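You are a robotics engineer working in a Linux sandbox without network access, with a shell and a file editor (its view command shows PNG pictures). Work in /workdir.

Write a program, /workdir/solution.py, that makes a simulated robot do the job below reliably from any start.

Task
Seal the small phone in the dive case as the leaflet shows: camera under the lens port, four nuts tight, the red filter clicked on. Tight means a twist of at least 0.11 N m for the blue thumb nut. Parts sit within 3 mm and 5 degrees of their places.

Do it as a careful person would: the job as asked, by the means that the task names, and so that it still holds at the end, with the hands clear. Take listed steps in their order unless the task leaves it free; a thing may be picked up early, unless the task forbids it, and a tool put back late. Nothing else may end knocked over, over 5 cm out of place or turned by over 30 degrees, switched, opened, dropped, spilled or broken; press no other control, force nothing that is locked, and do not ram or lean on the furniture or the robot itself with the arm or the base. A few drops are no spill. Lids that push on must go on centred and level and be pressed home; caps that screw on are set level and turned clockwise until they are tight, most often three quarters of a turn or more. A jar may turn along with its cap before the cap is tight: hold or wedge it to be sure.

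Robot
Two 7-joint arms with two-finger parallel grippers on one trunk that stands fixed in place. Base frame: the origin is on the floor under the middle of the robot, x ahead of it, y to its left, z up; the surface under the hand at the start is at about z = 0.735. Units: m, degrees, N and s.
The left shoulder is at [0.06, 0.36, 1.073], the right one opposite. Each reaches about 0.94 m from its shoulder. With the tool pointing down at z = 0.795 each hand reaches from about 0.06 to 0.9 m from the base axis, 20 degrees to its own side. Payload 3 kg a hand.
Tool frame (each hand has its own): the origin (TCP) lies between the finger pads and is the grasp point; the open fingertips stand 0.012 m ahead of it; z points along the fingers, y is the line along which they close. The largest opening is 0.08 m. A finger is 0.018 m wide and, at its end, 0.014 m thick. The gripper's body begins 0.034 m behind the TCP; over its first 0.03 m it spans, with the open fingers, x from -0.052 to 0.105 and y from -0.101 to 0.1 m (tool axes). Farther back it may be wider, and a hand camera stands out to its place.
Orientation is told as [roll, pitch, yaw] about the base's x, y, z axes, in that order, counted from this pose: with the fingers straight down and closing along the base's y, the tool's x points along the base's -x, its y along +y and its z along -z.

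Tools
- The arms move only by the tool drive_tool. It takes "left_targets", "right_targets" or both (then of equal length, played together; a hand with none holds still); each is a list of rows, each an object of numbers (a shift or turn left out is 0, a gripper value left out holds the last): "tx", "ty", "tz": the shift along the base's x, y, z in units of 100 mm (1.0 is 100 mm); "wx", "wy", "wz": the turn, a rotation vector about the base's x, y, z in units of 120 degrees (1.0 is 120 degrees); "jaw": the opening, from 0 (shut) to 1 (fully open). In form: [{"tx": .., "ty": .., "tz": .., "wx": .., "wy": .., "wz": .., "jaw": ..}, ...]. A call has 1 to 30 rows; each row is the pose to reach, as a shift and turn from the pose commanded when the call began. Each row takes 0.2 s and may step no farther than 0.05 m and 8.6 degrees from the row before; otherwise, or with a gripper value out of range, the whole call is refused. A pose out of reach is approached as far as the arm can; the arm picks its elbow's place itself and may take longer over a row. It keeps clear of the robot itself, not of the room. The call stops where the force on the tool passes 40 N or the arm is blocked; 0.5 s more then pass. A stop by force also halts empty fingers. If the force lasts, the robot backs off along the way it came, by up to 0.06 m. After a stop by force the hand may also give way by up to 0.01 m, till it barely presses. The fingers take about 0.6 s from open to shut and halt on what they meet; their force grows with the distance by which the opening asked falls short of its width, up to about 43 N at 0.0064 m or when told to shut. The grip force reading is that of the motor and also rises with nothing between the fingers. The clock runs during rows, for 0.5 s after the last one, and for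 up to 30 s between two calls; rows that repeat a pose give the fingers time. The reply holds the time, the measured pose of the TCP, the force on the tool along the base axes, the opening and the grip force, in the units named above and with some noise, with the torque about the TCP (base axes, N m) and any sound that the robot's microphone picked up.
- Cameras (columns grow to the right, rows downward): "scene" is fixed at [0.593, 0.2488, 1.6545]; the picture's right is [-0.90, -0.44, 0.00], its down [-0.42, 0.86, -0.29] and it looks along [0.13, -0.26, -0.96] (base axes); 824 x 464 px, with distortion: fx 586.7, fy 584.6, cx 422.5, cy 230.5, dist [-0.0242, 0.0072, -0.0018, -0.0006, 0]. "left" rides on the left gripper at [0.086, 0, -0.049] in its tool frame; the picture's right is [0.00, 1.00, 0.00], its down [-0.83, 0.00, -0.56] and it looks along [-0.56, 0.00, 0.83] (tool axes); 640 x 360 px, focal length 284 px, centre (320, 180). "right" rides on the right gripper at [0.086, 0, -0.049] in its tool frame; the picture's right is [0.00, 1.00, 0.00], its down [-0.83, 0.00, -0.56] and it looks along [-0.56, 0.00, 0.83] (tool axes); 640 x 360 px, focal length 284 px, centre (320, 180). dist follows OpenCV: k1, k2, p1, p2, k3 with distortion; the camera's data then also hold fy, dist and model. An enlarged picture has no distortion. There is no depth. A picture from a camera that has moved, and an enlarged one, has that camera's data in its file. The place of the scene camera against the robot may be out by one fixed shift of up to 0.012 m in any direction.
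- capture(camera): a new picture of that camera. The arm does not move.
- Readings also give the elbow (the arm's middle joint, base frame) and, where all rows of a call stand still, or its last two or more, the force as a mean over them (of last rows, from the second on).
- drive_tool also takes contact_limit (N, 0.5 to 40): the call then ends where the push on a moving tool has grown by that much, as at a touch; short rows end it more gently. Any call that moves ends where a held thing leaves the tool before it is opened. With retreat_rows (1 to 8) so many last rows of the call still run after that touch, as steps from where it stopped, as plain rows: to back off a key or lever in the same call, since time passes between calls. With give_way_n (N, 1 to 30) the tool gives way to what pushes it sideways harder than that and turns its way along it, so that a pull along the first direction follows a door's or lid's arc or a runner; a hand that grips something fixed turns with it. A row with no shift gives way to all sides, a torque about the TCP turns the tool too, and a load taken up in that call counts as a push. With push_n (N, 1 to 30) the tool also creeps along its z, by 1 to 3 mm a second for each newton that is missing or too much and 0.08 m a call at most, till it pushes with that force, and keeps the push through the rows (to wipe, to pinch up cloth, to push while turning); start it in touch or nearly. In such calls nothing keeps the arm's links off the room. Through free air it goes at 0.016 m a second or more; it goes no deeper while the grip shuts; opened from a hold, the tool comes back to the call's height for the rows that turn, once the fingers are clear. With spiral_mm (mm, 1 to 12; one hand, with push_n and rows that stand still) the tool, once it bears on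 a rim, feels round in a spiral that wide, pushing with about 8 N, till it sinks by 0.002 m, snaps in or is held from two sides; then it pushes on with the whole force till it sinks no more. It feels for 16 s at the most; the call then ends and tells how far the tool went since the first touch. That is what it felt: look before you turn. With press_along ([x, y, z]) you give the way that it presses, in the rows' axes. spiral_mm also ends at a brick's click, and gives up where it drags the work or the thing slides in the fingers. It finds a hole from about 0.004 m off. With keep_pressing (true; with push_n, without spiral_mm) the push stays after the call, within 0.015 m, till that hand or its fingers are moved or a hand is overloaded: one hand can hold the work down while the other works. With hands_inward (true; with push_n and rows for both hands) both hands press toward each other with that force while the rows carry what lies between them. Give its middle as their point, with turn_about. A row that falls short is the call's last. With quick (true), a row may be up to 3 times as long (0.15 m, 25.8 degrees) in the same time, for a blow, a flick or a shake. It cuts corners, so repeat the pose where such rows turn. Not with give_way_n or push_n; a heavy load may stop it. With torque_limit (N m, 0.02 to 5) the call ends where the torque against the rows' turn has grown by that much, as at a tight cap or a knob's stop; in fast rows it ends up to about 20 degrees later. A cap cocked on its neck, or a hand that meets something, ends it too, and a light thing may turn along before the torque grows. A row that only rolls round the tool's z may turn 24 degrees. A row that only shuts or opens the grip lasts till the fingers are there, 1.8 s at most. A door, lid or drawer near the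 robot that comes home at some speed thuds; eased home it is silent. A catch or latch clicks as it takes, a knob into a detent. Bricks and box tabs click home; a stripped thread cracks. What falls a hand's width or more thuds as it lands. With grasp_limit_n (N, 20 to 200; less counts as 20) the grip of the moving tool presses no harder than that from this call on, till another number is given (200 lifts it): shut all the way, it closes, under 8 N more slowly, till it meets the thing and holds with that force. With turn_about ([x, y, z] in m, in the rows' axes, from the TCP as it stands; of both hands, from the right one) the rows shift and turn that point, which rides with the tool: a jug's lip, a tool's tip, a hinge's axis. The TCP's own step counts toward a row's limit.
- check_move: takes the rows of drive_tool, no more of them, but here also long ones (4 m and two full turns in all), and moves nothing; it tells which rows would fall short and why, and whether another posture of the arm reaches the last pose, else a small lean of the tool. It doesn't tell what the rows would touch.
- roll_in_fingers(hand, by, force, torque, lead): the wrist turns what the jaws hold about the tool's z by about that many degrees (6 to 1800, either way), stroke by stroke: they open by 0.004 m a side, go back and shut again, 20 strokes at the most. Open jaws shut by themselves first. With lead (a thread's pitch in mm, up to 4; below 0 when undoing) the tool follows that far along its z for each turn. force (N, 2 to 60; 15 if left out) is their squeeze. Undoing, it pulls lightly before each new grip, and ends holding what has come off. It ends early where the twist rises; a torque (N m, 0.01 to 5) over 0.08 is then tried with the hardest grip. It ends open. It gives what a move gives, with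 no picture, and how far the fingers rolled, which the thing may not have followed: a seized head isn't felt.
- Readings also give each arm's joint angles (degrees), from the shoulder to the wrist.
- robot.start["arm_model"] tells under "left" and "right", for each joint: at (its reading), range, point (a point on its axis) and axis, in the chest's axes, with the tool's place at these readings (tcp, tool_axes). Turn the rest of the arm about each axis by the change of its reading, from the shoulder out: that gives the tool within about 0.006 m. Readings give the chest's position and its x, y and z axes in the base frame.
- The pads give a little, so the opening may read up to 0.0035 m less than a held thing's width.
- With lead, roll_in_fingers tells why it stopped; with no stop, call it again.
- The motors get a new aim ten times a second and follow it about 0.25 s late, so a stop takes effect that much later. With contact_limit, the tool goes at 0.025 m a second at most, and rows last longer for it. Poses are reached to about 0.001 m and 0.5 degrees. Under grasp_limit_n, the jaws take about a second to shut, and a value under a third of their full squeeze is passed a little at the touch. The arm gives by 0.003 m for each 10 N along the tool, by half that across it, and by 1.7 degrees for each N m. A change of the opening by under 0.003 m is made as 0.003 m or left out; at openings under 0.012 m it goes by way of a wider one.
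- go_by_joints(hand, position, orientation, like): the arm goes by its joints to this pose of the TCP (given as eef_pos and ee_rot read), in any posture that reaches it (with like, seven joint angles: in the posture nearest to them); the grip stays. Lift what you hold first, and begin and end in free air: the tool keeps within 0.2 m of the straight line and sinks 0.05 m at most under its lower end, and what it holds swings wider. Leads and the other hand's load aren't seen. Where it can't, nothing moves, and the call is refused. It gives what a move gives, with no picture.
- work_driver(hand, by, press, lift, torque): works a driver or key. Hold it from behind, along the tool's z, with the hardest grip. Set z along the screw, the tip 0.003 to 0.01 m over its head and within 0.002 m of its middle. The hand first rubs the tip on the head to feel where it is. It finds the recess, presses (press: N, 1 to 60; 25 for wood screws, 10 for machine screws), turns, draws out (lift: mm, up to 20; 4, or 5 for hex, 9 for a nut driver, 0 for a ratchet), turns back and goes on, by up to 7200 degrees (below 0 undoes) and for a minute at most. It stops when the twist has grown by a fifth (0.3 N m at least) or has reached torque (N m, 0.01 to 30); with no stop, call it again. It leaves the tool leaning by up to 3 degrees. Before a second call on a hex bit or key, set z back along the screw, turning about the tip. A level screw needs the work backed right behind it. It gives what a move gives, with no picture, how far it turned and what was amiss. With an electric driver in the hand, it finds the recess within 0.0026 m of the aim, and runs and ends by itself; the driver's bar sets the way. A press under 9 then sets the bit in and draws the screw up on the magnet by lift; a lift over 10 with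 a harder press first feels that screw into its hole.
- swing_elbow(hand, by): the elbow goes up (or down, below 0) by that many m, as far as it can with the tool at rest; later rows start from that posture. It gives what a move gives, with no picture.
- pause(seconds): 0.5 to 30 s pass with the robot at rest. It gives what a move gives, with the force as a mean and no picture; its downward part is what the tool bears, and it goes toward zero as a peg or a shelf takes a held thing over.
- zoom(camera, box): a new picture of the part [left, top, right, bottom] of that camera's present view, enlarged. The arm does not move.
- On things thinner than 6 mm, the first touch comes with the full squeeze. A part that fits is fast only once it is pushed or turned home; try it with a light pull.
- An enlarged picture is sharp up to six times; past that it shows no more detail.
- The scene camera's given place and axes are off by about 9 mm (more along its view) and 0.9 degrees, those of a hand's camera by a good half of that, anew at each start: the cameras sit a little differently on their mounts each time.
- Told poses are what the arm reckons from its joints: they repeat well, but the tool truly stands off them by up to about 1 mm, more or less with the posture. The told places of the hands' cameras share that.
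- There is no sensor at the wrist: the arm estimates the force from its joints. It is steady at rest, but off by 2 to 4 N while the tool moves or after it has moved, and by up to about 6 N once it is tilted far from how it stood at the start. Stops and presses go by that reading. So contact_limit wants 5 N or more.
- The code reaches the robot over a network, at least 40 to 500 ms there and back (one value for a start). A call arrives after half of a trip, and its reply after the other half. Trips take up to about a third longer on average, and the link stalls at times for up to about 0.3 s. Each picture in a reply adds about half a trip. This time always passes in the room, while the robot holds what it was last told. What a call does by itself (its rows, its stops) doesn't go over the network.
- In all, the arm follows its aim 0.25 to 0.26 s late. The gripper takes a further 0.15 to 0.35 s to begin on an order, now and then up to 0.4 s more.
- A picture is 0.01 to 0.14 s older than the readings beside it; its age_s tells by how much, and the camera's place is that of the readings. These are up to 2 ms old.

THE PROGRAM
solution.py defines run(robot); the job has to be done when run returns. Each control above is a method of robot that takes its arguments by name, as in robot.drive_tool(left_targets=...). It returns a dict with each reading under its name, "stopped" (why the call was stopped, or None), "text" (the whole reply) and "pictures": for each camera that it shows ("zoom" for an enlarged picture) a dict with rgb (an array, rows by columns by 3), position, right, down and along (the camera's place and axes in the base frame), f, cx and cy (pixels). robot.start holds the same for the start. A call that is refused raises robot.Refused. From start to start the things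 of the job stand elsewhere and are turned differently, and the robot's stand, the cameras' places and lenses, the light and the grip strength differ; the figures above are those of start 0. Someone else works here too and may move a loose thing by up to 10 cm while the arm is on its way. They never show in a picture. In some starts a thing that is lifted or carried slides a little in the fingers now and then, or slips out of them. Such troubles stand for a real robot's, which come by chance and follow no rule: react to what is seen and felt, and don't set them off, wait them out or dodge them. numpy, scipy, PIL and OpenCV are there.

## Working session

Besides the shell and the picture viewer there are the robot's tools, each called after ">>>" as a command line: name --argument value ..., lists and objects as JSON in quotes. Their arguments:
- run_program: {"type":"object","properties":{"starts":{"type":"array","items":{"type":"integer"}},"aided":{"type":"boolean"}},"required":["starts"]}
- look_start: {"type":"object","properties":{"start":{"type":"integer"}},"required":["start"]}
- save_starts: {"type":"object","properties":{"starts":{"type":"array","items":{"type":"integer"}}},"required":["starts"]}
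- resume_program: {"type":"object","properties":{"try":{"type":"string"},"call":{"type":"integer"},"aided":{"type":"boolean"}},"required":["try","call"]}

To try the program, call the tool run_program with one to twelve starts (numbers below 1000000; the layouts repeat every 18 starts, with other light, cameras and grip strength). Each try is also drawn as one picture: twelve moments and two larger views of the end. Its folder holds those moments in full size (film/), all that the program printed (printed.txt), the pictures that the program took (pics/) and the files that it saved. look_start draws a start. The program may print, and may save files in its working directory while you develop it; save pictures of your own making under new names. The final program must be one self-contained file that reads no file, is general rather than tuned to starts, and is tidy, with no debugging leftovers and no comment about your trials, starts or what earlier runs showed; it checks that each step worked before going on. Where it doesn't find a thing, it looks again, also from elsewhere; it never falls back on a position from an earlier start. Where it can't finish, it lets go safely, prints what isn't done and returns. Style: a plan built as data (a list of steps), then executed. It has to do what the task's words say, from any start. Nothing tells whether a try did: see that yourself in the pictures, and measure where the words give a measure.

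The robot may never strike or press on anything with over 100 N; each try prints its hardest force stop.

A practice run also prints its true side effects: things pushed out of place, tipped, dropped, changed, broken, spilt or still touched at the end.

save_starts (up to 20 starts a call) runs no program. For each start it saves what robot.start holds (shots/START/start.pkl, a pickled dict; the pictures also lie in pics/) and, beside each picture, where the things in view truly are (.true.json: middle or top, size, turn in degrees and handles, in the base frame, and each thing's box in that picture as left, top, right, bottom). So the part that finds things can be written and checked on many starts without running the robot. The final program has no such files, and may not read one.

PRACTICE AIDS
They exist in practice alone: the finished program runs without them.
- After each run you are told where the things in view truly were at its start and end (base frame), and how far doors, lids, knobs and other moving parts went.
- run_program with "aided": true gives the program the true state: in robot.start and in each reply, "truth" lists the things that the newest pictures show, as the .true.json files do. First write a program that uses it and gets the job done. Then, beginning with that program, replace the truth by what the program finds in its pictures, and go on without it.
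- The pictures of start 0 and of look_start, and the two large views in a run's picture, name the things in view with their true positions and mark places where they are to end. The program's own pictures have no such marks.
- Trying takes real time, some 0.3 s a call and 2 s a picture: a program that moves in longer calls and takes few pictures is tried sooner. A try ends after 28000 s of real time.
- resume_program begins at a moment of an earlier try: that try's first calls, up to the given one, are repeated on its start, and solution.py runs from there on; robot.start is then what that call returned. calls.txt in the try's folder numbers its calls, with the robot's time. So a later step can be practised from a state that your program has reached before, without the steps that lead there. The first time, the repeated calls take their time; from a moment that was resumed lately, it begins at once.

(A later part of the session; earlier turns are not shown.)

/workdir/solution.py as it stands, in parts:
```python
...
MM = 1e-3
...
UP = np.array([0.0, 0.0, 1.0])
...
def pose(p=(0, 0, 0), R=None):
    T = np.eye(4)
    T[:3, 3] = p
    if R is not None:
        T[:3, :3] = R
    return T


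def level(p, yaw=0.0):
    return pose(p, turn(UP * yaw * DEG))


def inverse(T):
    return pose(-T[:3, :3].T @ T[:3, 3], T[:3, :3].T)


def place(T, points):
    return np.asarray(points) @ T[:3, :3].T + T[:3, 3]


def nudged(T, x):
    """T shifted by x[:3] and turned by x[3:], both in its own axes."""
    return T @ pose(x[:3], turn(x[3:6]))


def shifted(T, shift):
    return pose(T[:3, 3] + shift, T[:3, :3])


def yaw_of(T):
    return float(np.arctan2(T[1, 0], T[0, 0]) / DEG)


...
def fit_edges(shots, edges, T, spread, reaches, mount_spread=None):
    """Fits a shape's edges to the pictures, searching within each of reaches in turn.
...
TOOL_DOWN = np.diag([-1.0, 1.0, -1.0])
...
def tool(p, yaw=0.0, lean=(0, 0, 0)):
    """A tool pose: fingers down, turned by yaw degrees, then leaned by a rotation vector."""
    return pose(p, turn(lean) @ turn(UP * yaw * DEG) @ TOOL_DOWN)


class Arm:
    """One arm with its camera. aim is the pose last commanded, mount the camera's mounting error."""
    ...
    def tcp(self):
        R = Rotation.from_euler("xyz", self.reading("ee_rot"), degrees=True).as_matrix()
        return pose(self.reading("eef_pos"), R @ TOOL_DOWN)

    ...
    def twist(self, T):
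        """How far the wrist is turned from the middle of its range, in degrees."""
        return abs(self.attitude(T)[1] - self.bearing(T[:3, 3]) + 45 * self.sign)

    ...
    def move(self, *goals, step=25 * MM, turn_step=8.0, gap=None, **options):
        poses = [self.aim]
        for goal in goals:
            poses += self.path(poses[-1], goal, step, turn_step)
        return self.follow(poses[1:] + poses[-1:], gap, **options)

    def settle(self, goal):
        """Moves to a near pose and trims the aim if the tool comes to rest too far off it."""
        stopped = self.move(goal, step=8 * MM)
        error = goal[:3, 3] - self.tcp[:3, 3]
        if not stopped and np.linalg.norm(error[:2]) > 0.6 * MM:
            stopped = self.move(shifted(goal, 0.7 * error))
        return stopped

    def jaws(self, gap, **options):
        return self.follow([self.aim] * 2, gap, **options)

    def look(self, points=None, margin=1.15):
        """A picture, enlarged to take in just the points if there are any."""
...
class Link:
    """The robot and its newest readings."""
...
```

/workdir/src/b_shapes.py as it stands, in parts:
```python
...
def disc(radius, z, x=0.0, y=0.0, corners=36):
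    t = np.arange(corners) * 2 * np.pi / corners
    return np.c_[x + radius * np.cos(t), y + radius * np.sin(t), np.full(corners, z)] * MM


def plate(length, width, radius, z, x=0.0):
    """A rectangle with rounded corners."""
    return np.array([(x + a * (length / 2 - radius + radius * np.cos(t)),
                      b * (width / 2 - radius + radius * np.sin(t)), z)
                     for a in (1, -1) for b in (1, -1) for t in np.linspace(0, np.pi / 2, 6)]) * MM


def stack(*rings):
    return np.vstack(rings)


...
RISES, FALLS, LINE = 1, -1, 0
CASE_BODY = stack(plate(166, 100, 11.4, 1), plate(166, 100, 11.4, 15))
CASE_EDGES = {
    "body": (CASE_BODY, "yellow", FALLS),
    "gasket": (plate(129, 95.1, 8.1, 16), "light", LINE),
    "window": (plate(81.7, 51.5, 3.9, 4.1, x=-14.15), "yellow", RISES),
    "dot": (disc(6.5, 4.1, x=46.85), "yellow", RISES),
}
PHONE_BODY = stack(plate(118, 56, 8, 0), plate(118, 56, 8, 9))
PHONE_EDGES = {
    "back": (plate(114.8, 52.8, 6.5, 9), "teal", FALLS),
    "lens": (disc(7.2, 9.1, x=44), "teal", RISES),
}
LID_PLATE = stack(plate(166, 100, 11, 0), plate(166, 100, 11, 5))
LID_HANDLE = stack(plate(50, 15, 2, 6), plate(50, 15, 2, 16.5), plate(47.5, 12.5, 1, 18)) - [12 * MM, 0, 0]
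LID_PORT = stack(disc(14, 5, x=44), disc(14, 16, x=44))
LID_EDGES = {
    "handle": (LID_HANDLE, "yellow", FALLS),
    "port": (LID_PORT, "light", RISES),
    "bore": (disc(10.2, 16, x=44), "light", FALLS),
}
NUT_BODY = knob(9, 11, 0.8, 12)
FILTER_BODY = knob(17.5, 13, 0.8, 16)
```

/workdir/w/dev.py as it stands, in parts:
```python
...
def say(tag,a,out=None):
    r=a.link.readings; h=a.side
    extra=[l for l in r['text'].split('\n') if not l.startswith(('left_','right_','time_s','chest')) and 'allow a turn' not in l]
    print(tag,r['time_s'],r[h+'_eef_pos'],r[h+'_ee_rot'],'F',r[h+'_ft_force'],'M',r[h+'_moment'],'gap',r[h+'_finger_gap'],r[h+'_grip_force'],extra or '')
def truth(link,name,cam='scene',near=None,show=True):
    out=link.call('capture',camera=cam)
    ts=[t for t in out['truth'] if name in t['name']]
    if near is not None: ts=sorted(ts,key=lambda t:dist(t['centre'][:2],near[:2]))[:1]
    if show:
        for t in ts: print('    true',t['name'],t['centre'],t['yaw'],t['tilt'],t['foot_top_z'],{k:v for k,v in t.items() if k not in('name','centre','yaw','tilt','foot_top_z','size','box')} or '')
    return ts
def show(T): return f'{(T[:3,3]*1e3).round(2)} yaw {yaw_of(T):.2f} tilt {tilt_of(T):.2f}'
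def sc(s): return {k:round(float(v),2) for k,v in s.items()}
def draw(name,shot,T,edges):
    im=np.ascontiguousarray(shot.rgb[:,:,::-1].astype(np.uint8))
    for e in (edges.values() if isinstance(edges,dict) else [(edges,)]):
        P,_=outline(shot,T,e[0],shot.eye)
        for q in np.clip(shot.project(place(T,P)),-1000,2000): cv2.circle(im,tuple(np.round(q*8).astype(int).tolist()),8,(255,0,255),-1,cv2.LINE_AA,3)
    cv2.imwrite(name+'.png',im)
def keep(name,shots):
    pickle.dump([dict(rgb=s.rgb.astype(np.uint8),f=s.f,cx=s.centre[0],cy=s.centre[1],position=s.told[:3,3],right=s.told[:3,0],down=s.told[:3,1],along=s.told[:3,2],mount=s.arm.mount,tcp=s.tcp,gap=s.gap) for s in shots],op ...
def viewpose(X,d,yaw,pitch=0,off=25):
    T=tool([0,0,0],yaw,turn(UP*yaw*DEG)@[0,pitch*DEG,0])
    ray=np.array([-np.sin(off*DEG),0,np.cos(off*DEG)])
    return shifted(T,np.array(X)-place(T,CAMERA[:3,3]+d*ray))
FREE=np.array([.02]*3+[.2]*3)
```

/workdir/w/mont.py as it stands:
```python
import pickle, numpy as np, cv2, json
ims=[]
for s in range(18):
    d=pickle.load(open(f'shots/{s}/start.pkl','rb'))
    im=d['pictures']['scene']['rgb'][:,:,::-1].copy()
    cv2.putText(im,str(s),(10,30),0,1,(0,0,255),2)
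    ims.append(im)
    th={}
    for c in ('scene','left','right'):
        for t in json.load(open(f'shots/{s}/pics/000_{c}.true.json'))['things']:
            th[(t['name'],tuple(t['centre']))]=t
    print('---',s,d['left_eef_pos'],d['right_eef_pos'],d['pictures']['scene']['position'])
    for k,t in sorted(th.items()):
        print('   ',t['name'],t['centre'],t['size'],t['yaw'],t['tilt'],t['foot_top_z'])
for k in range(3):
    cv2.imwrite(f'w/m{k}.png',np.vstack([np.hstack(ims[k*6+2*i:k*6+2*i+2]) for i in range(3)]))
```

View /workdir/start0/pics/000_scene.png

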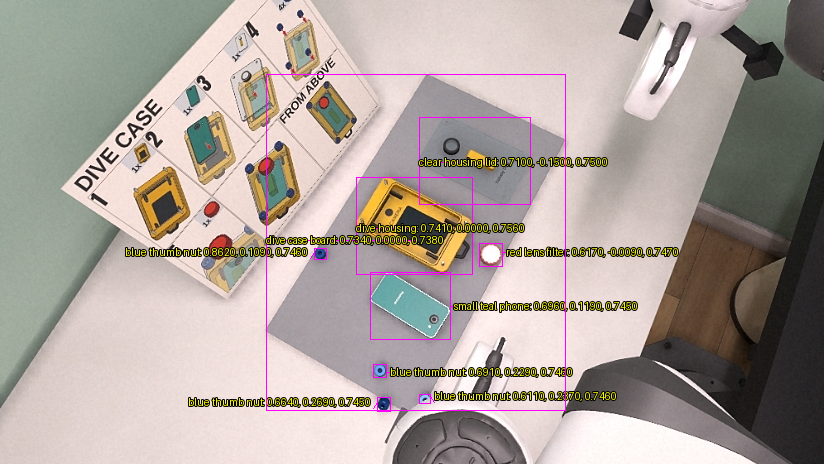

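```bash
cd /workdir; python w/mont.py 2>&1 | head -200; ls runs/009_start7 runs/009_start7/pics | head -80
```

```text
--- 0 [0.5666, 0.2732, 1.0492] [0.5337, -0.2067, 1.064] [0.593  0.2488 1.6545]
    blue thumb nut [0.611, 0.237, 0.746] [0.018, 0.018, 0.011] -15.0 0 [0.741, 0.752]
    blue thumb nut [0.664, 0.269, 0.745] [0.018, 0.018, 0.011] 28.0 43 [0.733, 0.757]
    blue thumb nut [0.691, 0.229, 0.746] [0.018, 0.018, 0.011] 174.0 0 [0.741, 0.752]
    blue thumb nut [0.862, 0.109, 0.746] [0.018, 0.018, 0.011] 175.0 0 [0.741, 0.752]
    clear housing lid [0.71, -0.15, 0.75] [0.1, 0.166, 0.018] -92.0 0 [0.741, 0.759]
    dive case board [0.734, 0.0, 0.738] [0.52, 0.27, 0.006] -93.0 0 [0.735, 0.741]
    dive housing [0.741, 0.0, 0.756] [0.1, 0.181, 0.03] -93.0 0 [0.741, 0.771]
    red lens filter [0.617, -0.009, 0.747] [0.035, 0.035, 0.013] -2.0 0 [0.741, 0.754]
    small teal phone [0.696, 0.119, 0.745] [0.056, 0.118, 0.009] 85.0 0 [0.741, 0.75]
--- 1 [0.5161, 0.1829, 1.0666] [0.5739, -0.2875, 1.0413] [ 0.4865 -0.0713  1.6728]
    blue thumb nut [0.61, 0.018, 0.746] [0.018, 0.018, 0.011] 9.0 0 [0.741, 0.752]
    blue thumb nut [0.691, 0.165, 0.746] [0.018, 0.018, 0.011] -104.0 0 [0.741, 0.752]
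    blue thumb nut [0.803, 0.214, 0.746] [0.018, 0.018, 0.011] -12.0 0 [0.741, 0.752]
    blue thumb nut [0.888, 0.056, 0.743] [0.018, 0.018, 0.011] 82.0 90 [0.732, 0.755]
    clear housing lid [0.755, -0.268, 0.75] [0.1, 0.166, 0.018] -167.0 0 [0.741, 0.759]
    dive case board [0.741, -0.046, 0.738] [0.52, 0.27, 0.006] -89.0 0 [0.735, 0.741]
    dive housing [0.749, -0.046, 0.756] [0.1, 0.181, 0.03] -89.0 0 [0.741, 0.771]
    red lens filter [0.642, 0.218, 0.746] [0.035, 0.035, 0.013] -156.0 17 [0.733, 0.759]
    small teal phone [0.764, 0.064, 0.745] [0.056, 0.118, 0.009] -75.0 0 [0.741, 0.75]
--- 2 [0.4376, 0.2923, 1.0352] [0.6331, -0.1218, 1.0515] [0.3239 0.1106 1.6778]
    blue thumb nut [0.496, 0.307, 0.743] [0.018, 0.018, 0.011] -63.0 22 [0.734, 0.753]
    blue thumb nut [0.584, 0.322, 0.746] [0.018, 0.018, 0.011] 0.0 0 [0.741, 0.752]
    blue thumb nut [0.587, 0.203, 0.746] [0.018, 0.018, 0.011] -178.0 0 [0.741, 0.752]
    blue thumb nut [0.772, 0.265, 0.746] [0.018, 0.018, 0.011] 95.0 0 [0.741, 0.752]
    clear housing lid [0.574, -0.11, 0.75] [0.1, 0.166, 0.018] 43.0 0 [0.741, 0.759]
    dive case board [0.631, 0.125, 0.738] [0.52, 0.27, 0.006] -93.0 0 [0.735, 0.741]
    dive case leaflet [0.921, -0.022, 0.868] [0.42, 0.193, 0.265] -93.0 0 [0.735, 1.0]
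    dive housing [0.638, 0.124, 0.756] [0.1, 0.181, 0.03] -93.0 0 [0.741, 0.771]
    red lens filter [0.499, 0.237, 0.747] [0.035, 0.035, 0.013] 172.0 19 [0.735, 0.759]
    small teal phone [0.679, 0.31, 0.745] [0.056, 0.118, 0.009] 148.0 0 [0.741, 0.75]
--- 3 [0.558, 0.1145, 1.0575] [0.5223, -0.2473, 1.0287] [0.519  0.5527 1.3805]
    blue thumb nut [0.571, 0.104, 0.746] [0.018, 0.018, 0.011] -84.0 0 [0.741, 0.752]
    blue thumb nut [0.579, 0.148, 0.746] [0.018, 0.018, 0.011] 17.0 0 [0.741, 0.752]
    blue thumb nut [0.635, 0.16, 0.746] [0.018, 0.018, 0.011] 147.0 0 [0.741, 0.752]
    blue thumb nut [0.774, 0.015, 0.746] [0.018, 0.018, 0.011] 173.0 0 [0.741, 0.752]
    clear housing lid [0.685, -0.292, 0.75] [0.1, 0.166, 0.018] 144.0 0 [0.741, 0.759]
    dive case board [0.64, -0.095, 0.738] [0.52, 0.27, 0.006] -90.0 0 [0.735, 0.741]
    dive housing [0.647, -0.095, 0.756] [0.1, 0.181, 0.03] -90.0 0 [0.741, 0.771]
    red lens filter [0.737, 0.14, 0.747] [0.035, 0.035, 0.013] 40.0 0 [0.741, 0.754]
    small teal phone [0.606, 0.024, 0.745] [0.056, 0.118, 0.009] -64.0 0 [0.741, 0.75]
--- 4 [0.5833, 0.1943, 0.9939] [0.5538, -0.3257, 1.0884] [0.2054 0.7431 1.6044]
    blue thumb nut [0.556, 0.183, 0.746] [0.018, 0.018, 0.011] 50.0 0 [0.741, 0.752]
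    blue thumb nut [0.645, 0.012, 0.746] [0.018, 0.018, 0.011] 34.0 0 [0.741, 0.752]
    blue thumb nut [0.693, 0.165, 0.746] [0.018, 0.018, 0.011] 15.0 0 [0.741, 0.752]
    blue thumb nut [0.803, 0.124, 0.746] [0.018, 0.018, 0.011] 158.0 0 [0.741, 0.752]
    clear housing lid [0.638, -0.301, 0.75] [0.1, 0.166, 0.018] -91.0 0 [0.741, 0.759]
    dive case board [0.679, -0.063, 0.738] [0.52, 0.27, 0.006] -91.0 0 [0.735, 0.741]
    dive case leaflet [0.975, 0.058, 0.868] [0.42, 0.193, 0.265] -78.0 0 [0.735, 1.0]
    dive housing [0.629, -0.085, 0.756] [0.1, 0.181, 0.03] 100.0 0 [0.741, 0.771]
    red lens filter [0.55, 0.06, 0.747] [0.035, 0.035, 0.013] 28.0 0 [0.741, 0.754]
    small teal phone [0.696, 0.066, 0.745] [0.056, 0.118, 0.009] -91.0 0 [0.741, 0.75]
--- 5 [0.6395, 0.217, 1.0268] [0.5693, -0.3059, 0.9976] [ 0.4959 -0.2686  1.6608]
    blue thumb nut [0.596, -0.027, 0.746] [0.018, 0.018, 0.011] -156.0 0 [0.741, 0.752]
    blue thumb nut [0.609, 0.028, 0.746] [0.018, 0.018, 0.011] -48.0 0 [0.741, 0.752]
    blue thumb nut [0.774, 0.262, 0.744] [0.018, 0.018, 0.011] 123.0 24 [0.734, 0.753]
    blue thumb nut [0.84, 0.215, 0.746] [0.018, 0.018, 0.011] -145.0 0 [0.741, 0.752]
    clear housing lid [0.671, -0.236, 0.75] [0.1, 0.166, 0.018] -115.0 0 [0.741, 0.759]
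    dive case board [0.723, -0.005, 0.738] [0.52, 0.27, 0.006] -92.0 0 [0.735, 0.741]
    dive housing [0.791, -0.051, 0.756] [0.1, 0.181, 0.03] -13.0 0 [0.741, 0.771]
    red lens filter [0.616, 0.161, 0.747] [0.035, 0.035, 0.013] 59.0 0 [0.741, 0.754]
    small teal phone [0.776, 0.137, 0.745] [0.056, 0.118, 0.009] 98.0 0 [0.741, 0.75]
--- 6 [0.539, 0.215, 1.0086] [0.6301, -0.2233, 1.0014] [0.0474 0.8588 1.4586]
    blue thumb nut [0.528, 0.158, 0.746] [0.018, 0.018, 0.011] -94.0 0 [0.741, 0.752]
    blue thumb nut [0.575, 0.182, 0.746] [0.018, 0.018, 0.011] -145.0 0 [0.741, 0.752]
    blue thumb nut [0.736, 0.239, 0.746] [0.018, 0.018, 0.011] -90.0 0 [0.741, 0.752]
    blue thumb nut [0.784, 0.077, 0.74] [0.018, 0.018, 0.011] -25.0 0 [0.735, 0.746]
    clear housing lid [0.615, -0.204, 0.75] [0.1, 0.166, 0.018] -21.0 0 [0.741, 0.759]
    dive case board [0.622, -0.012, 0.738] [0.52, 0.27, 0.006] -89.0 0 [0.735, 0.741]
    dive case leaflet [0.914, 0.048, 0.868] [0.42, 0.193, 0.265] -88.0 0 [0.735, 1.0]
    dive housing [0.556, -0.005, 0.756] [0.1, 0.181, 0.03] 110.0 0 [0.741, 0.771]
    red lens filter [0.626, 0.257, 0.746] [0.035, 0.035, 0.013] 126.0 14 [0.733, 0.758]
    small teal phone [0.634, 0.119, 0.745] [0.056, 0.118, 0.009] -89.0 0 [0.741, 0.75]
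--- 7 [0.6407, 0.2477, 0.9828] [0.5476, -0.2624, 0.9945] [ 0.4392 -0.0725  1.7182]
    blue thumb nut [0.512, 0.031, 0.746] [0.018, 0.018, 0.011] 70.0 0 [0.741, 0.752]
    blue thumb nut [0.526, 0.232, 0.746] [0.018, 0.018, 0.011] 157.0 0 [0.741, 0.752]
    blue thumb nut [0.533, 0.072, 0.746] [0.018, 0.018, 0.011] 127.0 0 [0.741, 0.752]
    blue thumb nut [0.784, 0.01, 0.744] [0.018, 0.018, 0.011] -109.0 31 [0.733, 0.755]
    clear housing lid [0.686, -0.207, 0.75] [0.1, 0.166, 0.018] 147.0 0 [0.741, 0.759]
    dive case board [0.642, -0.01, 0.738] [0.52, 0.27, 0.006] -93.0 0 [0.735, 0.741]
    dive case leaflet [0.941, -0.022, 0.868] [0.42, 0.193, 0.265] -82.0 0 [0.735, 1.0]
    dive housing [0.65, -0.011, 0.756] [0.1, 0.181, 0.03] -93.0 0 [0.741, 0.771]
    red lens filter [0.524, 0.163, 0.747] [0.035, 0.035, 0.013] 35.0 0 [0.741, 0.754]
    small teal phone [0.681, 0.141, 0.745] [0.056, 0.118, 0.009] 91.0 0 [0.741, 0.75]
--- 8 [0.5867, 0.2922, 1.0619] [0.4902, -0.2429, 1.0102] [ 0.4648 -0.0277  1.6711]
    blue thumb nut [0.555, -0.038, 0.746] [0.018, 0.018, 0.011] 35.0 0 [0.741, 0.752]
    blue thumb nut [0.573, 0.22, 0.74] [0.018, 0.018, 0.011] -124.0 0 [0.735, 0.746]
    blue thumb nut [0.707, 0.075, 0.746] [0.018, 0.018, 0.011] 161.0 0 [0.741, 0.752]
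    blue thumb nut [0.793, 0.158, 0.74] [0.018, 0.018, 0.011] 127.0 0 [0.735, 0.746]
    clear housing lid [0.663, -0.228, 0.75] [0.1, 0.166, 0.018] -166.0 0 [0.741, 0.759]
    dive case board [0.668, -0.067, 0.738] [0.52, 0.27, 0.006] -84.0 0 [0.735, 0.741]
    dive housing [0.715, -0.022, 0.756] [0.1, 0.181, 0.03] -84.0 0 [0.741, 0.771]
    red lens filter [0.621, 0.081, 0.747] [0.035, 0.035, 0.013] -31.0 0 [0.741, 0.754]
    small teal phone [0.682, 0.187, 0.745] [0.056, 0.118, 0.009] 10.0 0 [0.741, 0.75]
--- 9 [0.557, 0.151, 0.9828] [0.5124, -0.3164, 0.9814] [ 0.43   -0.1942  1.7295]
    blue thumb nut [0.575, 0.062, 0.746] [0.018, 0.018, 0.011] 47.0 0 [0.741, 0.752]
    blue thumb nut [0.614, 0.048, 0.746] [0.018, 0.018, 0.011] -16.0 0 [0.741, 0.752]
    blue thumb nut [0.62, -0.023, 0.746] [0.018, 0.018, 0.011] 73.0 0 [0.741, 0.752]
    blue thumb nut [0.833, -0.051, 0.744] [0.018, 0.018, 0.011] 108.0 25 [0.734, 0.753]
    clear housing lid [0.72, -0.339, 0.75] [0.1, 0.166, 0.018] -147.0 0 [0.741, 0.759]
    dive case board [0.69, -0.145, 0.738] [0.52, 0.27, 0.006] -90.0 0 [0.735, 0.741]
    dive housing [0.558, -0.184, 0.756] [0.1, 0.181, 0.03] -3.0 0 [0.741, 0.771]
    red lens filter [0.549, 0.12, 0.745] [0.035, 0.035, 0.013] 119.0 11 [0.734, 0.755]
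    small teal phone [0.765, -0.079, 0.745] [0.056, 0.118, 0.009] -171.0 0 [0.741, 0.75]
--- 10 [0.5075, 0.2065, 1.0538] [0.552, -0.1297, 1.0049] [0.4662 0.1263 1.6457]
    blue thumb nut [0.536, -0.011, 0.746] [0.018, 0.018, 0.011] 121.0 0 [0.741, 0.752]
    blue thumb nut [0.675, 0.237, 0.746] [0.018, 0.018, 0.011] -32.0 0 [0.741, 0.752]
    blue thumb nut [0.744, 0.233, 0.746] [0.018, 0.018, 0.011] -35.0 0 [0.741, 0.752]
    blue thumb nut [0.783, 0.184, 0.743] [0.018, 0.018, 0.011] 119.0 23 [0.734, 0.753]
    clear housing lid [0.608, -0.169, 0.75] [0.1, 0.166, 0.018] -139.0 0 [0.741, 0.759]
    dive case board [0.64, 0.005, 0.738] [0.52, 0.27, 0.006] -90.0 0 [0.735, 0.741]
    dive case leaflet [0.939, -0.043, 0.868] [0.42, 0.193, 0.265] -98.0 0 [0.735, 1.0]
    dive housing [0.669, 0.019, 0.756] [0.1, 0.181, 0.03] -108.0 0 [0.741, 0.771]
    red lens filter [0.496, 0.176, 0.745] [0.035, 0.035, 0.013] -81.0 14 [0.734, 0.756]
    small teal phone [0.604, 0.168, 0.745] [0.056, 0.118, 0.009] 105.0 0 [0.741, 0.75]
--- 11 [0.5534, 0.2131, 1.0863] [0.4507, -0.2529, 1.0167] [0.4383 0.7038 1.0629]
    blue thumb nut [0.521, 0.123, 0.746] [0.018, 0.018, 0.011] -114.0 0 [0.741, 0.752]
    blue thumb nut [0.57, 0.167, 0.746] [0.018, 0.018, 0.011] 124.0 0 [0.741, 0.752]
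    blue thumb nut [0.743, -0.016, 0.746] [0.018, 0.018, 0.011] -52.0 0 [0.741, 0.752]
    blue thumb nut [0.745, 0.145, 0.746] [0.018, 0.018, 0.011] 106.0 0 [0.741, 0.752]
    clear housing lid [0.661, -0.266, 0.75] [0.1, 0.166, 0.018] 58.0 0 [0.741, 0.759]
    dive case board [0.626, -0.093, 0.738] [0.52, 0.27, 0.006] -91.0 0 [0.735, 0.741]
    dive housing [0.634, -0.093, 0.756] [0.1, 0.181, 0.03] -91.0 0 [0.741, 0.771]
    red lens filter [0.502, 0.057, 0.747] [0.035, 0.035, 0.013] 114.0 0 [0.741, 0.754]
    small teal phone [0.625, 0.008, 0.745] [0.056, 0.118, 0.009] 99.0 0 [0.741, 0.75]
--- 12 [0.6003, 0.2715, 1.0425] [0.6094, -0.3141, 1.0065] [ 0.3342 -0.1554  2.0493]
    blue thumb nut [0.642, 0.201, 0.746] [0.018, 0.018, 0.011] -121.0 0 [0.741, 0.752]
    blue thumb nut [0.705, 0.013, 0.746] [0.018, 0.018, 0.011] 20.0 0 [0.741, 0.752]
    blue thumb nut [0.774, 0.276, 0.743] [0.018, 0.018, 0.011] -4.0 90 [0.732, 0.755]
    blue thumb nut [0.778, 0.031, 0.74] [0.018, 0.018, 0.011] 172.0 0 [0.735, 0.746]
    clear housing lid [0.63, -0.189, 0.75] [0.1, 0.166, 0.018] -173.0 0 [0.741, 0.759]
    dive case board [0.629, 0.01, 0.738] [0.52, 0.27, 0.006] -93.0 0 [0.735, 0.741]
    dive housing [0.553, 0.008, 0.756] [0.1, 0.181, 0.03] 55.0 0 [0.741, 0.771]
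    red lens filter [0.67, 0.258, 0.747] [0.035, 0.035, 0.013] -15.0 0 [0.741, 0.754]
    small teal phone [0.544, 0.222, 0.745] [0.056, 0.118, 0.009] -174.0 0 [0.741, 0.75]
--- 13 [0.6277, 0.2027, 1.0633] [0.5739, -0.3526, 1.0288] [ 0.3803 -0.0882  1.7295]
    blue thumb nut [0.55, 0.11, 0.746] [0.018, 0.018, 0.011] -93.0 0 [0.741, 0.752]
    blue thumb nut [0.566, 0.055, 0.746] [0.018, 0.018, 0.011] 44.0 0 [0.741, 0.752]
    blue thumb nut [0.607, 0.144, 0.746] [0.018, 0.018, 0.011] -74.0 0 [0.741, 0.752]
    blue thumb nut [0.796, 0.049, 0.746] [0.018, 0.018, 0.011] 108.0 0 [0.741, 0.752]
    clear housing lid [0.665, -0.364, 0.75] [0.1, 0.166, 0.018] 1.0 0 [0.741, 0.759]
    dive case board [0.681, -0.113, 0.738] [0.52, 0.27, 0.006] -90.0 0 [0.735, 0.741]
    dive housing [0.635, -0.137, 0.756] [0.1, 0.181, 0.03] -108.0 0 [0.741, 0.771]
    red lens filter [0.592, -0.024, 0.747] [0.035, 0.035, 0.013] -141.0 0 [0.741, 0.754]
    small teal phone [0.703, 0.029, 0.745] [0.056, 0.118, 0.009] -104.0 0 [0.741, 0.75]
--- 14 [0.5827, 0.2471, 1.032] [0.5816, -0.2596, 1.0152] [ 0.2597 -0.0609  1.7081]
    blue thumb nut [0.656, -0.021, 0.746] [0.018, 0.018, 0.011] -53.0 0 [0.741, 0.752]
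    blue thumb nut [0.665, 0.227, 0.746] [0.018, 0.018, 0.011] -171.0 0 [0.741, 0.752]
    blue thumb nut [0.701, 0.213, 0.746] [0.018, 0.018, 0.011] -116.0 0 [0.741, 0.752]
    blue thumb nut [0.77, 0.21, 0.745] [0.018, 0.018, 0.011] -48.0 33 [0.733, 0.756]
    clear housing lid [0.665, -0.263, 0.75] [0.1, 0.166, 0.018] -147.0 0 [0.741, 0.759]
    dive case board [0.637, -0.014, 0.738] [0.52, 0.27, 0.006] -88.0 0 [0.735, 0.741]
    dive case leaflet [0.919, -0.03, 0.868] [0.42, 0.193, 0.265] -87.0 0 [0.735, 1.0]
    dive housing [0.51, 0.02, 0.756] [0.1, 0.181, 0.03] -151.0 0 [0.741, 0.771]
    red lens filter [0.617, 0.248, 0.747] [0.035, 0.035, 0.013] 63.0 20 [0.733, 0.761]
    small teal phone [0.688, 0.132, 0.745] [0.056, 0.118, 0.009] -93.0 0 [0.741, 0.75]
--- 15 [0.6206, 0.1652, 1.038] [0.5272, -0.3704, 1.0376] [ 0.337  -0.0118  1.6719]
    blue thumb nut [0.546, 0.002, 0.74] [0.018, 0.018, 0.011] -130.0 0 [0.735, 0.746]
    blue thumb nut [0.59, 0.014, 0.746] [0.018, 0.018, 0.011] 163.0 0 [0.741, 0.752]
    blue thumb nut [0.705, -0.001, 0.746] [0.018, 0.018, 0.011] -5.0 0 [0.741, 0.752]
    blue thumb nut [0.821, -0.044, 0.746] [0.018, 0.018, 0.011] -114.0 0 [0.741, 0.752]
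    clear housing lid [0.647, -0.385, 0.75] [0.1, 0.166, 0.018] -27.0 0 [0.741, 0.759]
    dive case board [0.693, -0.183, 0.738] [0.52, 0.27, 0.006] -91.0 0 [0.735, 0.741]
    dive housing [0.694, -0.185, 0.756] [0.1, 0.181, 0.03] 116.0 0 [0.741, 0.771]
    red lens filter [0.648, -0.046, 0.747] [0.035, 0.035, 0.013] -96.0 0 [0.741, 0.754]
    small teal phone [0.774, 0.081, 0.745] [0.056, 0.118, 0.009] 86.0 10 [0.735, 0.755]
--- 16 [0.6142, 0.2591, 1.0006] [0.4813, -0.196, 0.9885] [ 0.4867 -0.1194  1.7237]
    blue thumb nut [0.596, 0.224, 0.74] [0.018, 0.018, 0.011] 53.0 0 [0.735, 0.746]
    blue thumb nut [0.648, 0.148, 0.746] [0.018, 0.018, 0.011] 148.0 0 [0.741, 0.752]
    blue thumb nut [0.651, 0.101, 0.746] [0.018, 0.018, 0.011] 161.0 0 [0.741, 0.752]
    blue thumb nut [0.885, 0.129, 0.746] [0.018, 0.018, 0.011] 76.0 0 [0.741, 0.752]
    clear housing lid [0.792, -0.244, 0.75] [0.1, 0.166, 0.018] -91.0 0 [0.741, 0.759]
    dive case board [0.75, -0.074, 0.738] [0.52, 0.27, 0.006] -91.0 0 [0.735, 0.741]
    dive housing [0.695, -0.076, 0.756] [0.1, 0.181, 0.03] 119.0 0 [0.741, 0.771]
    red lens filter [0.658, 0.058, 0.747] [0.035, 0.035, 0.013] -91.0 0 [0.741, 0.754]
    small teal phone [0.79, 0.116, 0.745] [0.056, 0.118, 0.009] -165.0 0 [0.741, 0.75]
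--- 17 [0.5939, 0.31, 1.0443] [0.6392, -0.249, 1.046] [ 0.3458 -0.0293  1.7091]
    blue thumb nut [0.512, 0.216, 0.746] [0.018, 0.018, 0.011] -88.0 0 [0.741, 0.752]
    blue thumb nut [0.617, 0.221, 0.746] [0.018, 0.018, 0.011] 28.0 0 [0.741, 0.752]
    blue thumb nut [0.768, 0.184, 0.746] [0.018, 0.018, 0.011] -118.0 0 [0.741, 0.752]
    blue thumb nut [0.775, 0.269, 0.744] [0.018, 0.018, 0.011] -48.0 35 [0.733, 0.756]
    clear housing lid [0.618, -0.22, 0.75] [0.1, 0.166, 0.018] 17.0 0 [0.741, 0.759]
    dive case board [0.64, 0.005, 0.738] [0.52, 0.27, 0.006] -90.0 0 [0.735, 0.741]
    dive housing [0.52, 0.012, 0.756] [0.1, 0.181, 0.03] 86.0 0 [0.741, 0.771]
    red lens filter [0.699, 0.182, 0.747] [0.035, 0.035, 0.013] 130.0 0 [0.741, 0.754]
    small teal phone [0.694, -0.018, 0.745] [0.056, 0.118, 0.009] 9.0 0 [0.741, 0.75]
runs/009_start7:
calls.txt
cleft0.png
cleft1.png
cleft2.png
cleft3.png
cleft4.png
cright0.png
cright1.png
cright2.png
cright3.png
cright4.png
film
film.png
filter.pkl
hand0.pkl
hand1.pkl
hand2.pkl
nut.pkl
objleft.pkl
objright.pkl
pics
printed.txt
solution.py

runs/009_start7/pics:
000_left.json
000_left.png
000_right.json
000_right.png
000_scene.json
000_scene.png
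015_zoom.json
015_zoom.png
017_zoom.json
017_zoom.png
020_zoom.json
020_zoom.png
022_zoom.json
022_zoom.png
026_zoom.json
026_zoom.png
029_zoom.json
029_zoom.png
031_zoom.json
031_zoom.png
034_zoom.json
034_zoom.png
036_zoom.json
036_zoom.png
040_zoom.json
040_zoom.png
042_zoom.json
042_zoom.png
045_zoom.json
045_zoom.png
049_zoom.json
049_zoom.png
051_zoom.json
051_zoom.png
054_zoom.json
054_zoom.png
059_zoom.json
059_zoom.png
062_zoom.json
062_zoom.png
064_zoom.json
064_zoom.png
067_zoom.json
067_zoom.png
071_zoom.json
071_zoom.png
073_zoom.json
073_zoom.png
074_zoom.json
074_zoom.png
077_right.json
077_right.png
078_zoom.json
078_zoom.png
```

```bash
cd /workdir; python - <<'E'
s=open('src/b_shapes.py').read()
a=s.index('LID_PLATE ='); b=s.index('NUT_BODY')
s=s[:a]+'''LID_PLATE = stack(plate(166, 100, 11, 0), plate(166, 100, 11, 5))
LID_HANDLE = stack(*[plate(49.7 - cut, 15.5 - cut, 3 - cut / 2, z, x=-12)
                     for z, cut in ((6.8, 0), (15.2, 0), (16.7, 0.8), (17.8, 3), (18.2, 5.8))])
LID_PORT = stack(disc(13.95, 5.5, x=44.1), disc(13.95, 15, x=44.1))
LID_EDGES = {
    "handle": (LID_HANDLE, "yellow", FALLS),
    "port": (LID_PORT, "light", RISES),
    "bore": (disc(10.2, 15.3, x=44.1), "light", FALLS),
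}
'''+s[b:]
open('src/b_shapes.py','w').write(s)
E
cat > w/e2.py <<'E'
np.set_printoptions(suppress=True)
def calib(a,W):
    shots=[]
    for yaw,pitch,d in ((0,10,.2),(-90,15,.16),(-90,-15,.22),(-180,0,.2),(-45,-20,.17)):
        a.move(viewpose(W[:3,3]+[0,0,.012],d,yaw*a.sign,pitch,28))
        shots.append(a.look(place(W,CASE_BODY),1.2))
    Wa,s=fit_edges(shots,CASE_EDGES,W,FREE,[10*MM,6*MM,3*MM,1.5*MM,.8*MM,.5*MM],np.array([.005]*3+[.01]*3))
    print(a.side,show(Wa),sc(s),a.mount.round(5).tolist())
    return Wa
def best_yaw(a,Ts): return min(Ts,key=a.twist)
def run(robot):
    link=Link(robot); L,R=Arm(link,'left'),Arm(link,'right')
    T={t['name']:t for t in robot.start['truth']}
    t=T['dive housing']; H=nudged(level([*t['centre'][:2],0.741],t['yaw']+90),[.0075,0,0,0,0,0])
    R.move(tool([0.4,-0.36,1.05],0))
    G=H@tool([-0.0725,0,0.022],-90)
    L.move(shifted(G,UP*.05),gap=.036); L.move(G,contact_limit=10); L.jaws(0); L.move(shifted(G,UP*.035),step=.008)
    W=level([0.40,0,0.735],0); G2=W@inverse(H)@G
    L.move(shifted(G2,UP*.04),step=.015); L.move(shifted(G2,-UP*.004),contact_limit=6); L.jaws(.036); L.move(shifted(G2,UP*.08))
    WL=calib(L,W)
    t=T['small teal phone']; X=level([*t['centre'][:2],0.741],t['yaw']+90); shots=[]
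    for yaw,pitch,d in ((-90,-15,.18),(0,10,.17),):
        L.move(viewpose(X[:3,3],d,yaw,pitch,28),gap=.075); shots.append(L.look(place(X,PHONE_BODY),1.2))
    X,s=fit_edges(shots,PHONE_EDGES,X,FREE,[5*MM,3*MM,1.5*MM,.8*MM,.5*MM]); print(show(X),sc(s),t)
    X=level(X[:3,3],yaw_of(X))
    G=X@tool([0,0,.0145],180)
    L.move(shifted(G,UP*.04)); L.move(G,contact_limit=10); say('at phone',L); L.jaws(0); say('grip',L)
    held=inverse(L.tcp)@X
    L.move(shifted(G,UP*.04),step=.008); say('lift',L)
    sh=L.look(place(L.tcp@held,PHONE_BODY)); X2,s=fit_edges([sh],PHONE_EDGES,L.tcp@held,FREE/3,[3*MM,1.5*MM,.8*MM,.5*MM]); print(show(inverse(L.tcp@held)@X2),sc(s)); draw('held_phone',sh,X2,PHONE_EDGES)
    held=inverse(L.tcp)@X2
    WL=level(WL[:3,3],yaw_of(WL))
    P=WL@pose([0,0,.004])@inverse(held)
    L.move(shifted(P,UP*.045),step=.015); L.settle(shifted(P,UP*.018)); say('above',L); L.look(); print('goal',show(P@pose(R=TOOL_DOWN)))
    L.move(shifted(L.aim,-UP*.021),contact_limit=8); say('down',L); L.look()
    L.jaws(.059); say('open',L); L.move(shifted(L.aim,UP*.06),step=.008); say('up',L)
    L.move(viewpose(W[:3,3]+[0,0,.012],.17,-90,10,28)); sh=L.look(place(W,CASE_BODY))
    W2,s=fit_edges([sh],{k:CASE_EDGES[k] for k in('body','gasket')},WL,FREE,[3*MM,1.5*MM,.8*MM,.5*MM]); print(show(W2),sc(s))
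    X,s=fit_edges([sh],PHONE_EDGES,W2@pose([0,0,.004]),FREE,[3*MM,1.5*MM,.8*MM,.5*MM]); print(show(inverse(W2)@X),sc(s))
    truth(link,'')
    L.move(tool([0.4,0.36,1.05],0))
    shots=[]; a=R; E={k:CASE_EDGES[k] for k in('body','gasket')}
    for yaw,pitch,d in ((0,10,.2),(-90,15,.16),(-90,-15,.22),(-180,0,.2),(-45,-20,.17)):
        a.move(viewpose(W[:3,3]+[0,0,.012],d,yaw*a.sign,pitch,28))
        shots.append(a.look(place(W,CASE_BODY),1.2))
    WR,s=fit_edges(shots,E,W,FREE,[10*MM,6*MM,3*MM,1.5*MM,.8*MM,.5*MM],np.array([.005]*3+[.01]*3))
    print(a.side,show(WR),sc(s),a.mount.round(5).tolist()); WR=level(WR[:3,3],yaw_of(WR))
    t=T['clear housing lid']; X=level([*t['centre'][:2],0.741],t['yaw']+90); shots=[]
    for yaw,pitch,d in ((90,-15,.18),(0,10,.17),):
        R.move(viewpose(X[:3,3],d,yaw,pitch,28),gap=.04); shots.append(R.look(place(X,stack(LID_HANDLE,LID_PORT)),1.2))
    X,s=fit_edges(shots,LID_EDGES,X,FREE,[5*MM,3*MM,1.5*MM,.8*MM,.5*MM]); print(show(X),sc(s),t)
    X=level(X[:3,3],yaw_of(X))
    G=X@tool([-.004,0,.0195],180)
    print('twist',R.twist(G))
    R.move(shifted(G,UP*.04)); R.move(G,contact_limit=10); say('at lid',R); R.jaws(0); say('grip',R)
    held=inverse(R.tcp)@X
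    R.move(shifted(G,UP*.05),step=.008); say('lift',R)
    sh=R.look(place(R.tcp@held,stack(LID_HANDLE,LID_PORT))); X2,s=fit_edges([sh],LID_EDGES,R.tcp@held,FREE/6,[3*MM,1.5*MM,.8*MM,.5*MM]); print(show(inverse(R.tcp@held)@X2),sc(s)); draw('held_lid',sh,X2,LID_EDGES); keep('held_lid',[sh,R.look()])
    P=WR@pose([0,0,.016])@inverse(held)
    R.move(shifted(P,UP*.045),step=.015); R.settle(shifted(P,UP*.018)); say('above',R); keep('lid_above',[R.look()]); print('goal',show(P@pose(R=TOOL_DOWN)))
    R.move(shifted(R.aim,-UP*.022),contact_limit=8); say('down',R); R.look()
    R.jaws(.035); say('open',R); R.move(shifted(R.aim,UP*.06),step=.008); say('up',R)
    R.move(viewpose(W[:3,3]+[0,0,.012],.17,90,10,28)); sh=R.look(place(W,CASE_BODY))
    W2,s=fit_edges([sh],E,WR,FREE,[3*MM,1.5*MM,.8*MM,.5*MM]); print(show(W2),sc(s))
    X,s=fit_edges([sh],LID_EDGES,W2@pose([0,0,.016]),FREE,[3*MM,1.5*MM,.8*MM,.5*MM]); print(show(inverse(W2)@X),sc(s))
    R.move(tool([0.4,-0.36,1.05],0))
    truth(link,'')
E
cat src/[a-d]_*.py w/dev.py w/e2.py > solution.py
```

```text
(no output)
```

>>> run_program --starts '[7]' --aided true

```text
start 7: the program ran to its end; ended at 135 s after 74 calls; force stops 0; side effects: none; picture: runs/010_start7/film.png
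truly, at the start (base frame, m): dive housing middle [0.65, -0.011, 0.756], turned -93.0 degrees; small teal phone middle [0.681, 0.141, 0.745], turned 91.0 degrees; clear housing lid middle [0.686, -0.207, 0.75], turned 147.0 degrees; blue thumb nut middle [0.533, 0.072, 0.746], turned 127.0 degrees; blue thumb nut middle [0.512, 0.031, 0.746], turned 70.0 degrees; blue thumb nut middle [0.526, 0.232, 0.746], turned 157.0 degrees; blue thumb nut middle [0.784, 0.01, 0.744], turned -109.0 degrees; red lens filter middle [0.524, 0.163, 0.747], turned 35.0 degrees; dive case board middle [0.642, -0.01, 0.738], turned -93.0 degrees; dive case leaflet middle [0.941, -0.022, 0.868], turned -82.0 degrees
truly, at the end (base frame, m): dive housing middle [0.392, 0.001, 0.75], turned -90.0 degrees; small teal phone middle [0.399, 0.002, 0.743], turned -90.0 degrees; clear housing lid middle [0.4, 0.002, 0.76], turned -90.0 degrees; blue thumb nut middle [0.533, 0.072, 0.746], turned 127.0 degrees; blue thumb nut middle [0.512, 0.031, 0.746], turned 70.0 degrees; blue thumb nut middle [0.526, 0.232, 0.746], turned 157.0 degrees; blue thumb nut middle [0.784, 0.01, 0.744], turned -110.0 degrees; red lens filter middle [0.524, 0.163, 0.747], turned 35.0 degrees
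.752] 
    true blue thumb nut [0.526, 0.232, 0.746] 157.0 0 [0.741, 0.752] 
    true blue thumb nut [0.784, 0.01, 0.744] -110.0 31 [0.733, 0.755] 
    true red lens filter [0.524, 0.163, 0.747] 35.0 0 [0.741, 0.754] 
    true dive case board [0.642, -0.01, 0.738] -93.0 0 [0.735, 0.741] 
right [399.76   2.07 734.07] yaw -0.05 tilt 0.19 {'body': 0.91, 'gasket': 1.0} [0.00216, 0.00017, -0.00166, -0.00625, -0.01432, 0.0087]
[ 687.11 -205.46  740.15] yaw -123.88 tilt 0.14 {'handle': 0.96, 'port': 1.0, 'bore': 1.0} {'name': 'clear housing lid', 'centre': [0.686, -0.207, 0.75], 'size': [0.1, 0.166, 0.018], 'yaw': 147.0, 'tilt': 0, 'foot_top_z': [0.741, 0.759]}
twist 2.9578770710249955
at lid 109.5 [0.6888, -0.2023, 0.7598] [0.0, -0.1, 56.2] F [-1.2, -1.5, -0.9] M [0.19, -0.27, 0.05] gap 0.0399 0.1 
grip 111.0 [0.6888, -0.2023, 0.7598] [0.0, -0.1, 56.2] F [-0.6, -2.2, -1.9] M [0.28, -0.24, 0.02] gap 0.0155 26.3 
lift 113.2 [0.6889, -0.2025, 0.8096] [0.0, -0.1, 56.2] F [-0.5, -0.4, -2.3] M [0.24, -0.01, -0.03] gap 0.0155 25.6 
[ 0.48 -0.51 -0.15] yaw -0.11 tilt 0.14 {'handle': 1.0, 'port': 1.0, 'bore': 1.0}
above 121.3 [0.3957, 0.0014, 0.7871] [0.1, -0.1, -179.9] F [-1.4, 1.6, -2.3] M [-0.01, -0.08, -0.07] gap 0.0155 26.0 
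goal [396.2    1.71 769.72] yaw -179.97 tilt 0.10
down 123.0 [0.3953, 0.0017, 0.775] [0.0, 0.4, 180.0] F [-1.5, -4.4, 6.3] M [0.12, 0.2, -0.04] gap 0.0155 26.2 ["stopped in row 1 (right hand): the force on the tool changed by as much as was asked; the commanded pose now lies on the row's line, as far along as the tool got"]
open 124.7 [0.3964, 0.0022, 0.7751] [0.1, -0.1, 180.0] F [0.1, -1.0, -0.2] M [0.13, 0.0, -0.11] gap 0.0347 0.0 
up 127.1 [0.3955, 0.0017, 0.8346] [0.1, -0.1, 180.0] F [-0.2, -0.7, -1.1] M [0.15, -0.15, -0.2] gap 0.0347 0.0 
[400.08   1.99 734.03] yaw -0.26 tilt 0.41 {'body': 0.96, 'gasket': 0.97}
[ 0.75  0.62 16.1 ] yaw -0.42 tilt 0.35 {'handle': 1.0, 'port': 1.0, 'bore': 1.0}
    true dive housing [0.392, 0.001, 0.75] -90.0 0 [0.735, 0.765] 
    true small teal phone [0.399, 0.002, 0.743] -90.0 0 [0.739, 0.748] 
    true clear housing lid [0.4, 0.002, 0.76] -90.0 0 [0.751, 0.769] 
    true blue thumb nut [0.533, 0.072, 0.746] 127.0 0 [0.741, 0.752] 
    true blue thumb nut [0.512, 0.031, 0.746] 70.0 0 [0.741, 0.752] 
    true blue thumb nut [0.526, 0.232, 0.746] 157.0 0 [0.741, 0.752] 
    true blue thumb nut [0.784, 0.01, 0.744] -110.0 31 [0.733, 0.755] 
    true red lens filter [0.524, 0.163, 0.747] 35.0 0 [0.741, 0.754]
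```

```bash
cd /workdir; cat runs/010_start7/printed.txt | cut -c1-330 | head -30; tail -5 runs/010_start7/calls.txt | cut -c1-200; ls runs/010_start7/pics | grep png
```

```text
left [399.36   0.89 734.58] yaw 0.61 tilt 0.17 {'body': 0.96, 'gasket': 1.0, 'window': 0.99, 'dot': 1.0} [0.00254, 0.00075, 0.00532, -0.00581, -0.0002, -0.00289]
[680.24 141.3  740.56] yaw -178.33 tilt 0.40 {'back': 1.0, 'lens': 1.0} {'name': 'small teal phone', 'centre': [0.681, 0.141, 0.745], 'size': [0.056, 0.118, 0.009], 'yaw': 91.0, 'tilt': 0, 'foot_top_z': [0.741, 0.75]}
at phone 51.9 [0.6803, 0.1414, 0.7551] [0.2, 0.0, 1.6] F [1.1, 0.7, 0.0] M [0.01, 0.21, -0.2] gap 0.0756 0.2 
grip 53.8 [0.6803, 0.1415, 0.755] [0.3, 0.0, 1.6] F [-1.1, -0.4, 2.6] M [0.03, 0.13, -0.21] gap 0.0554 25.4 
lift 55.8 [0.6806, 0.1413, 0.795] [0.2, 0.0, 1.6] F [-0.2, -0.3, -1.6] M [0.3, 0.03, -0.04] gap 0.0554 26.3 
[ 0.29 -0.81 -0.37] yaw 0.02 tilt 0.27 {'back': 1.0, 'lens': 1.0}
above 63.6 [0.3991, 0.0012, 0.7711] [0.3, -0.2, -179.3] F [-1.1, 0.7, -0.9] M [0.01, -0.1, -0.03] gap 0.0554 26.1 
goal [399.07   1.49 753.39] yaw -179.47 tilt 0.39
down 65.1 [0.3994, 0.0018, 0.7585] [0.3, -0.3, -179.3] F [-0.6, -0.9, -0.5] M [0.2, 0.02, 0.02] gap 0.0554 25.9 ["stopped in row 1 (left hand): the force on the tool changed by as much as was asked; the commanded pose now lies on the row's line, as far along as the tool got"]
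open 66.8 [0.3995, 0.0017, 0.7586] [0.3, -0.2, -179.3] F [-1.6, -0.6, -0.4] M [0.11, -0.03, 0.04] gap 0.0586 0.1 
up 69.2 [0.3995, 0.0017, 0.8182] [0.3, -0.2, -179.2] F [-1.3, -0.1, -2.0] M [0.15, -0.2, -0.02] gap 0.0586 0.2 
[398.58   1.58 734.55] yaw 0.79 tilt 0.25 {'body': 0.98, 'gasket': 1.0}
[-0.69  1.06  6.17] yaw -0.07 tilt 5.83 {'back': 0.78, 'lens': 0.53}
    true dive housing [0.392, 0.001, 0.75] -90.0 0 [0.735, 0.765] 
    true small teal phone [0.399, 0.002, 0.743] -89.0 0 [0.739, 0.748] 
    true clear housing lid [0.686, -0.207, 0.75] 147.0 0 [0.741, 0.759] 
    true blue thumb nut [0.533, 0.072, 0.746] 127.0 0 [0.741, 0.752] 
    true blue thumb nut [0.512, 0.031, 0.746] 70.0 0 [0.741, 0.752] 
    true blue thumb nut [0.526, 0.232, 0.746] 157.0 0 [0.741, 0.752] 
    true blue thumb nut [0.784, 0.01, 0.744] -110.0 31 [0.733, 0.755] 
    true red lens filter [0.524, 0.163, 0.747] 35.0 0 [0.741, 0.754] 
    true dive case board [0.642, -0.01, 0.738] -93.0 0 [0.735, 0.741] 
right [399.76   2.07 734.07] yaw -0.05 tilt 0.19 {'body': 0.91, 'gasket': 1.0} [0.00216, 0.00017, -0.00166, -0.00625, -0.01432, 0.0087]
[ 687.11 -205.46  740.15] yaw -123.88 tilt 0.14 {'handle': 0.96, 'port': 1.0, 'bore': 1.0} {'name': 'clear housing lid', 'centre': [0.686, -0.207, 0.75], 'size': [0.1, 0.166, 0.018], 'yaw': 147.0, 'tilt': 0, 'foot_top_z': [0.741, 0.759]}
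twist 2.9578770710249955
at lid 109.5 [0.6888, -0.2023, 0.7598] [0.0, -0.1, 56.2] F [-1.2, -1.5, -0.9] M [0.19, -0.27, 0.05] gap 0.0399 0.1 
grip 111.0 [0.6888, -0.2023, 0.7598] [0.0, -0.1, 56.2] F [-0.6, -2.2, -1.9] M [0.28, -0.24, 0.02] gap 0.0155 26.3 
lift 113.2 [0.6889, -0.2025, 0.8096] [0.0, -0.1, 56.2] F [-0.5, -0.4, -2.3] M [0.24, -0.01, -0.03] gap 0.0155 25.6 
[ 0.48 -0.51 -0.15] yaw -0.11 tilt 0.14 {'handle': 1.0, 'port': 1.0, 'bore': 1.0}
above 121.3 [0.3957, 0.0014, 0.7871] [0.1, -0.1, -179.9] F [-1.4, 1.6, -2.3] M [-0.01, -0.08, -0.07] gap 0.0155 26.0 
70 127.1 s drive_tool
71 130.5 s drive_tool
72 130.6 s zoom
73 135.1 s drive_tool
74 135.2 s capture
000_left.png
000_right.png
000_scene.png
015_zoom.png
017_zoom.png
020_zoom.png
022_zoom.png
026_zoom.png
028_zoom.png
031_zoom.png
037_zoom.png
042_left.png
044_left.png
050_zoom.png
051_scene.png
055_zoom.png
057_zoom.png
060_zoom.png
062_zoom.png
066_zoom.png
068_zoom.png
071_zoom.png
078_zoom.png
079_right.png
084_right.png
086_right.png
091_zoom.png
094_scene.png
```

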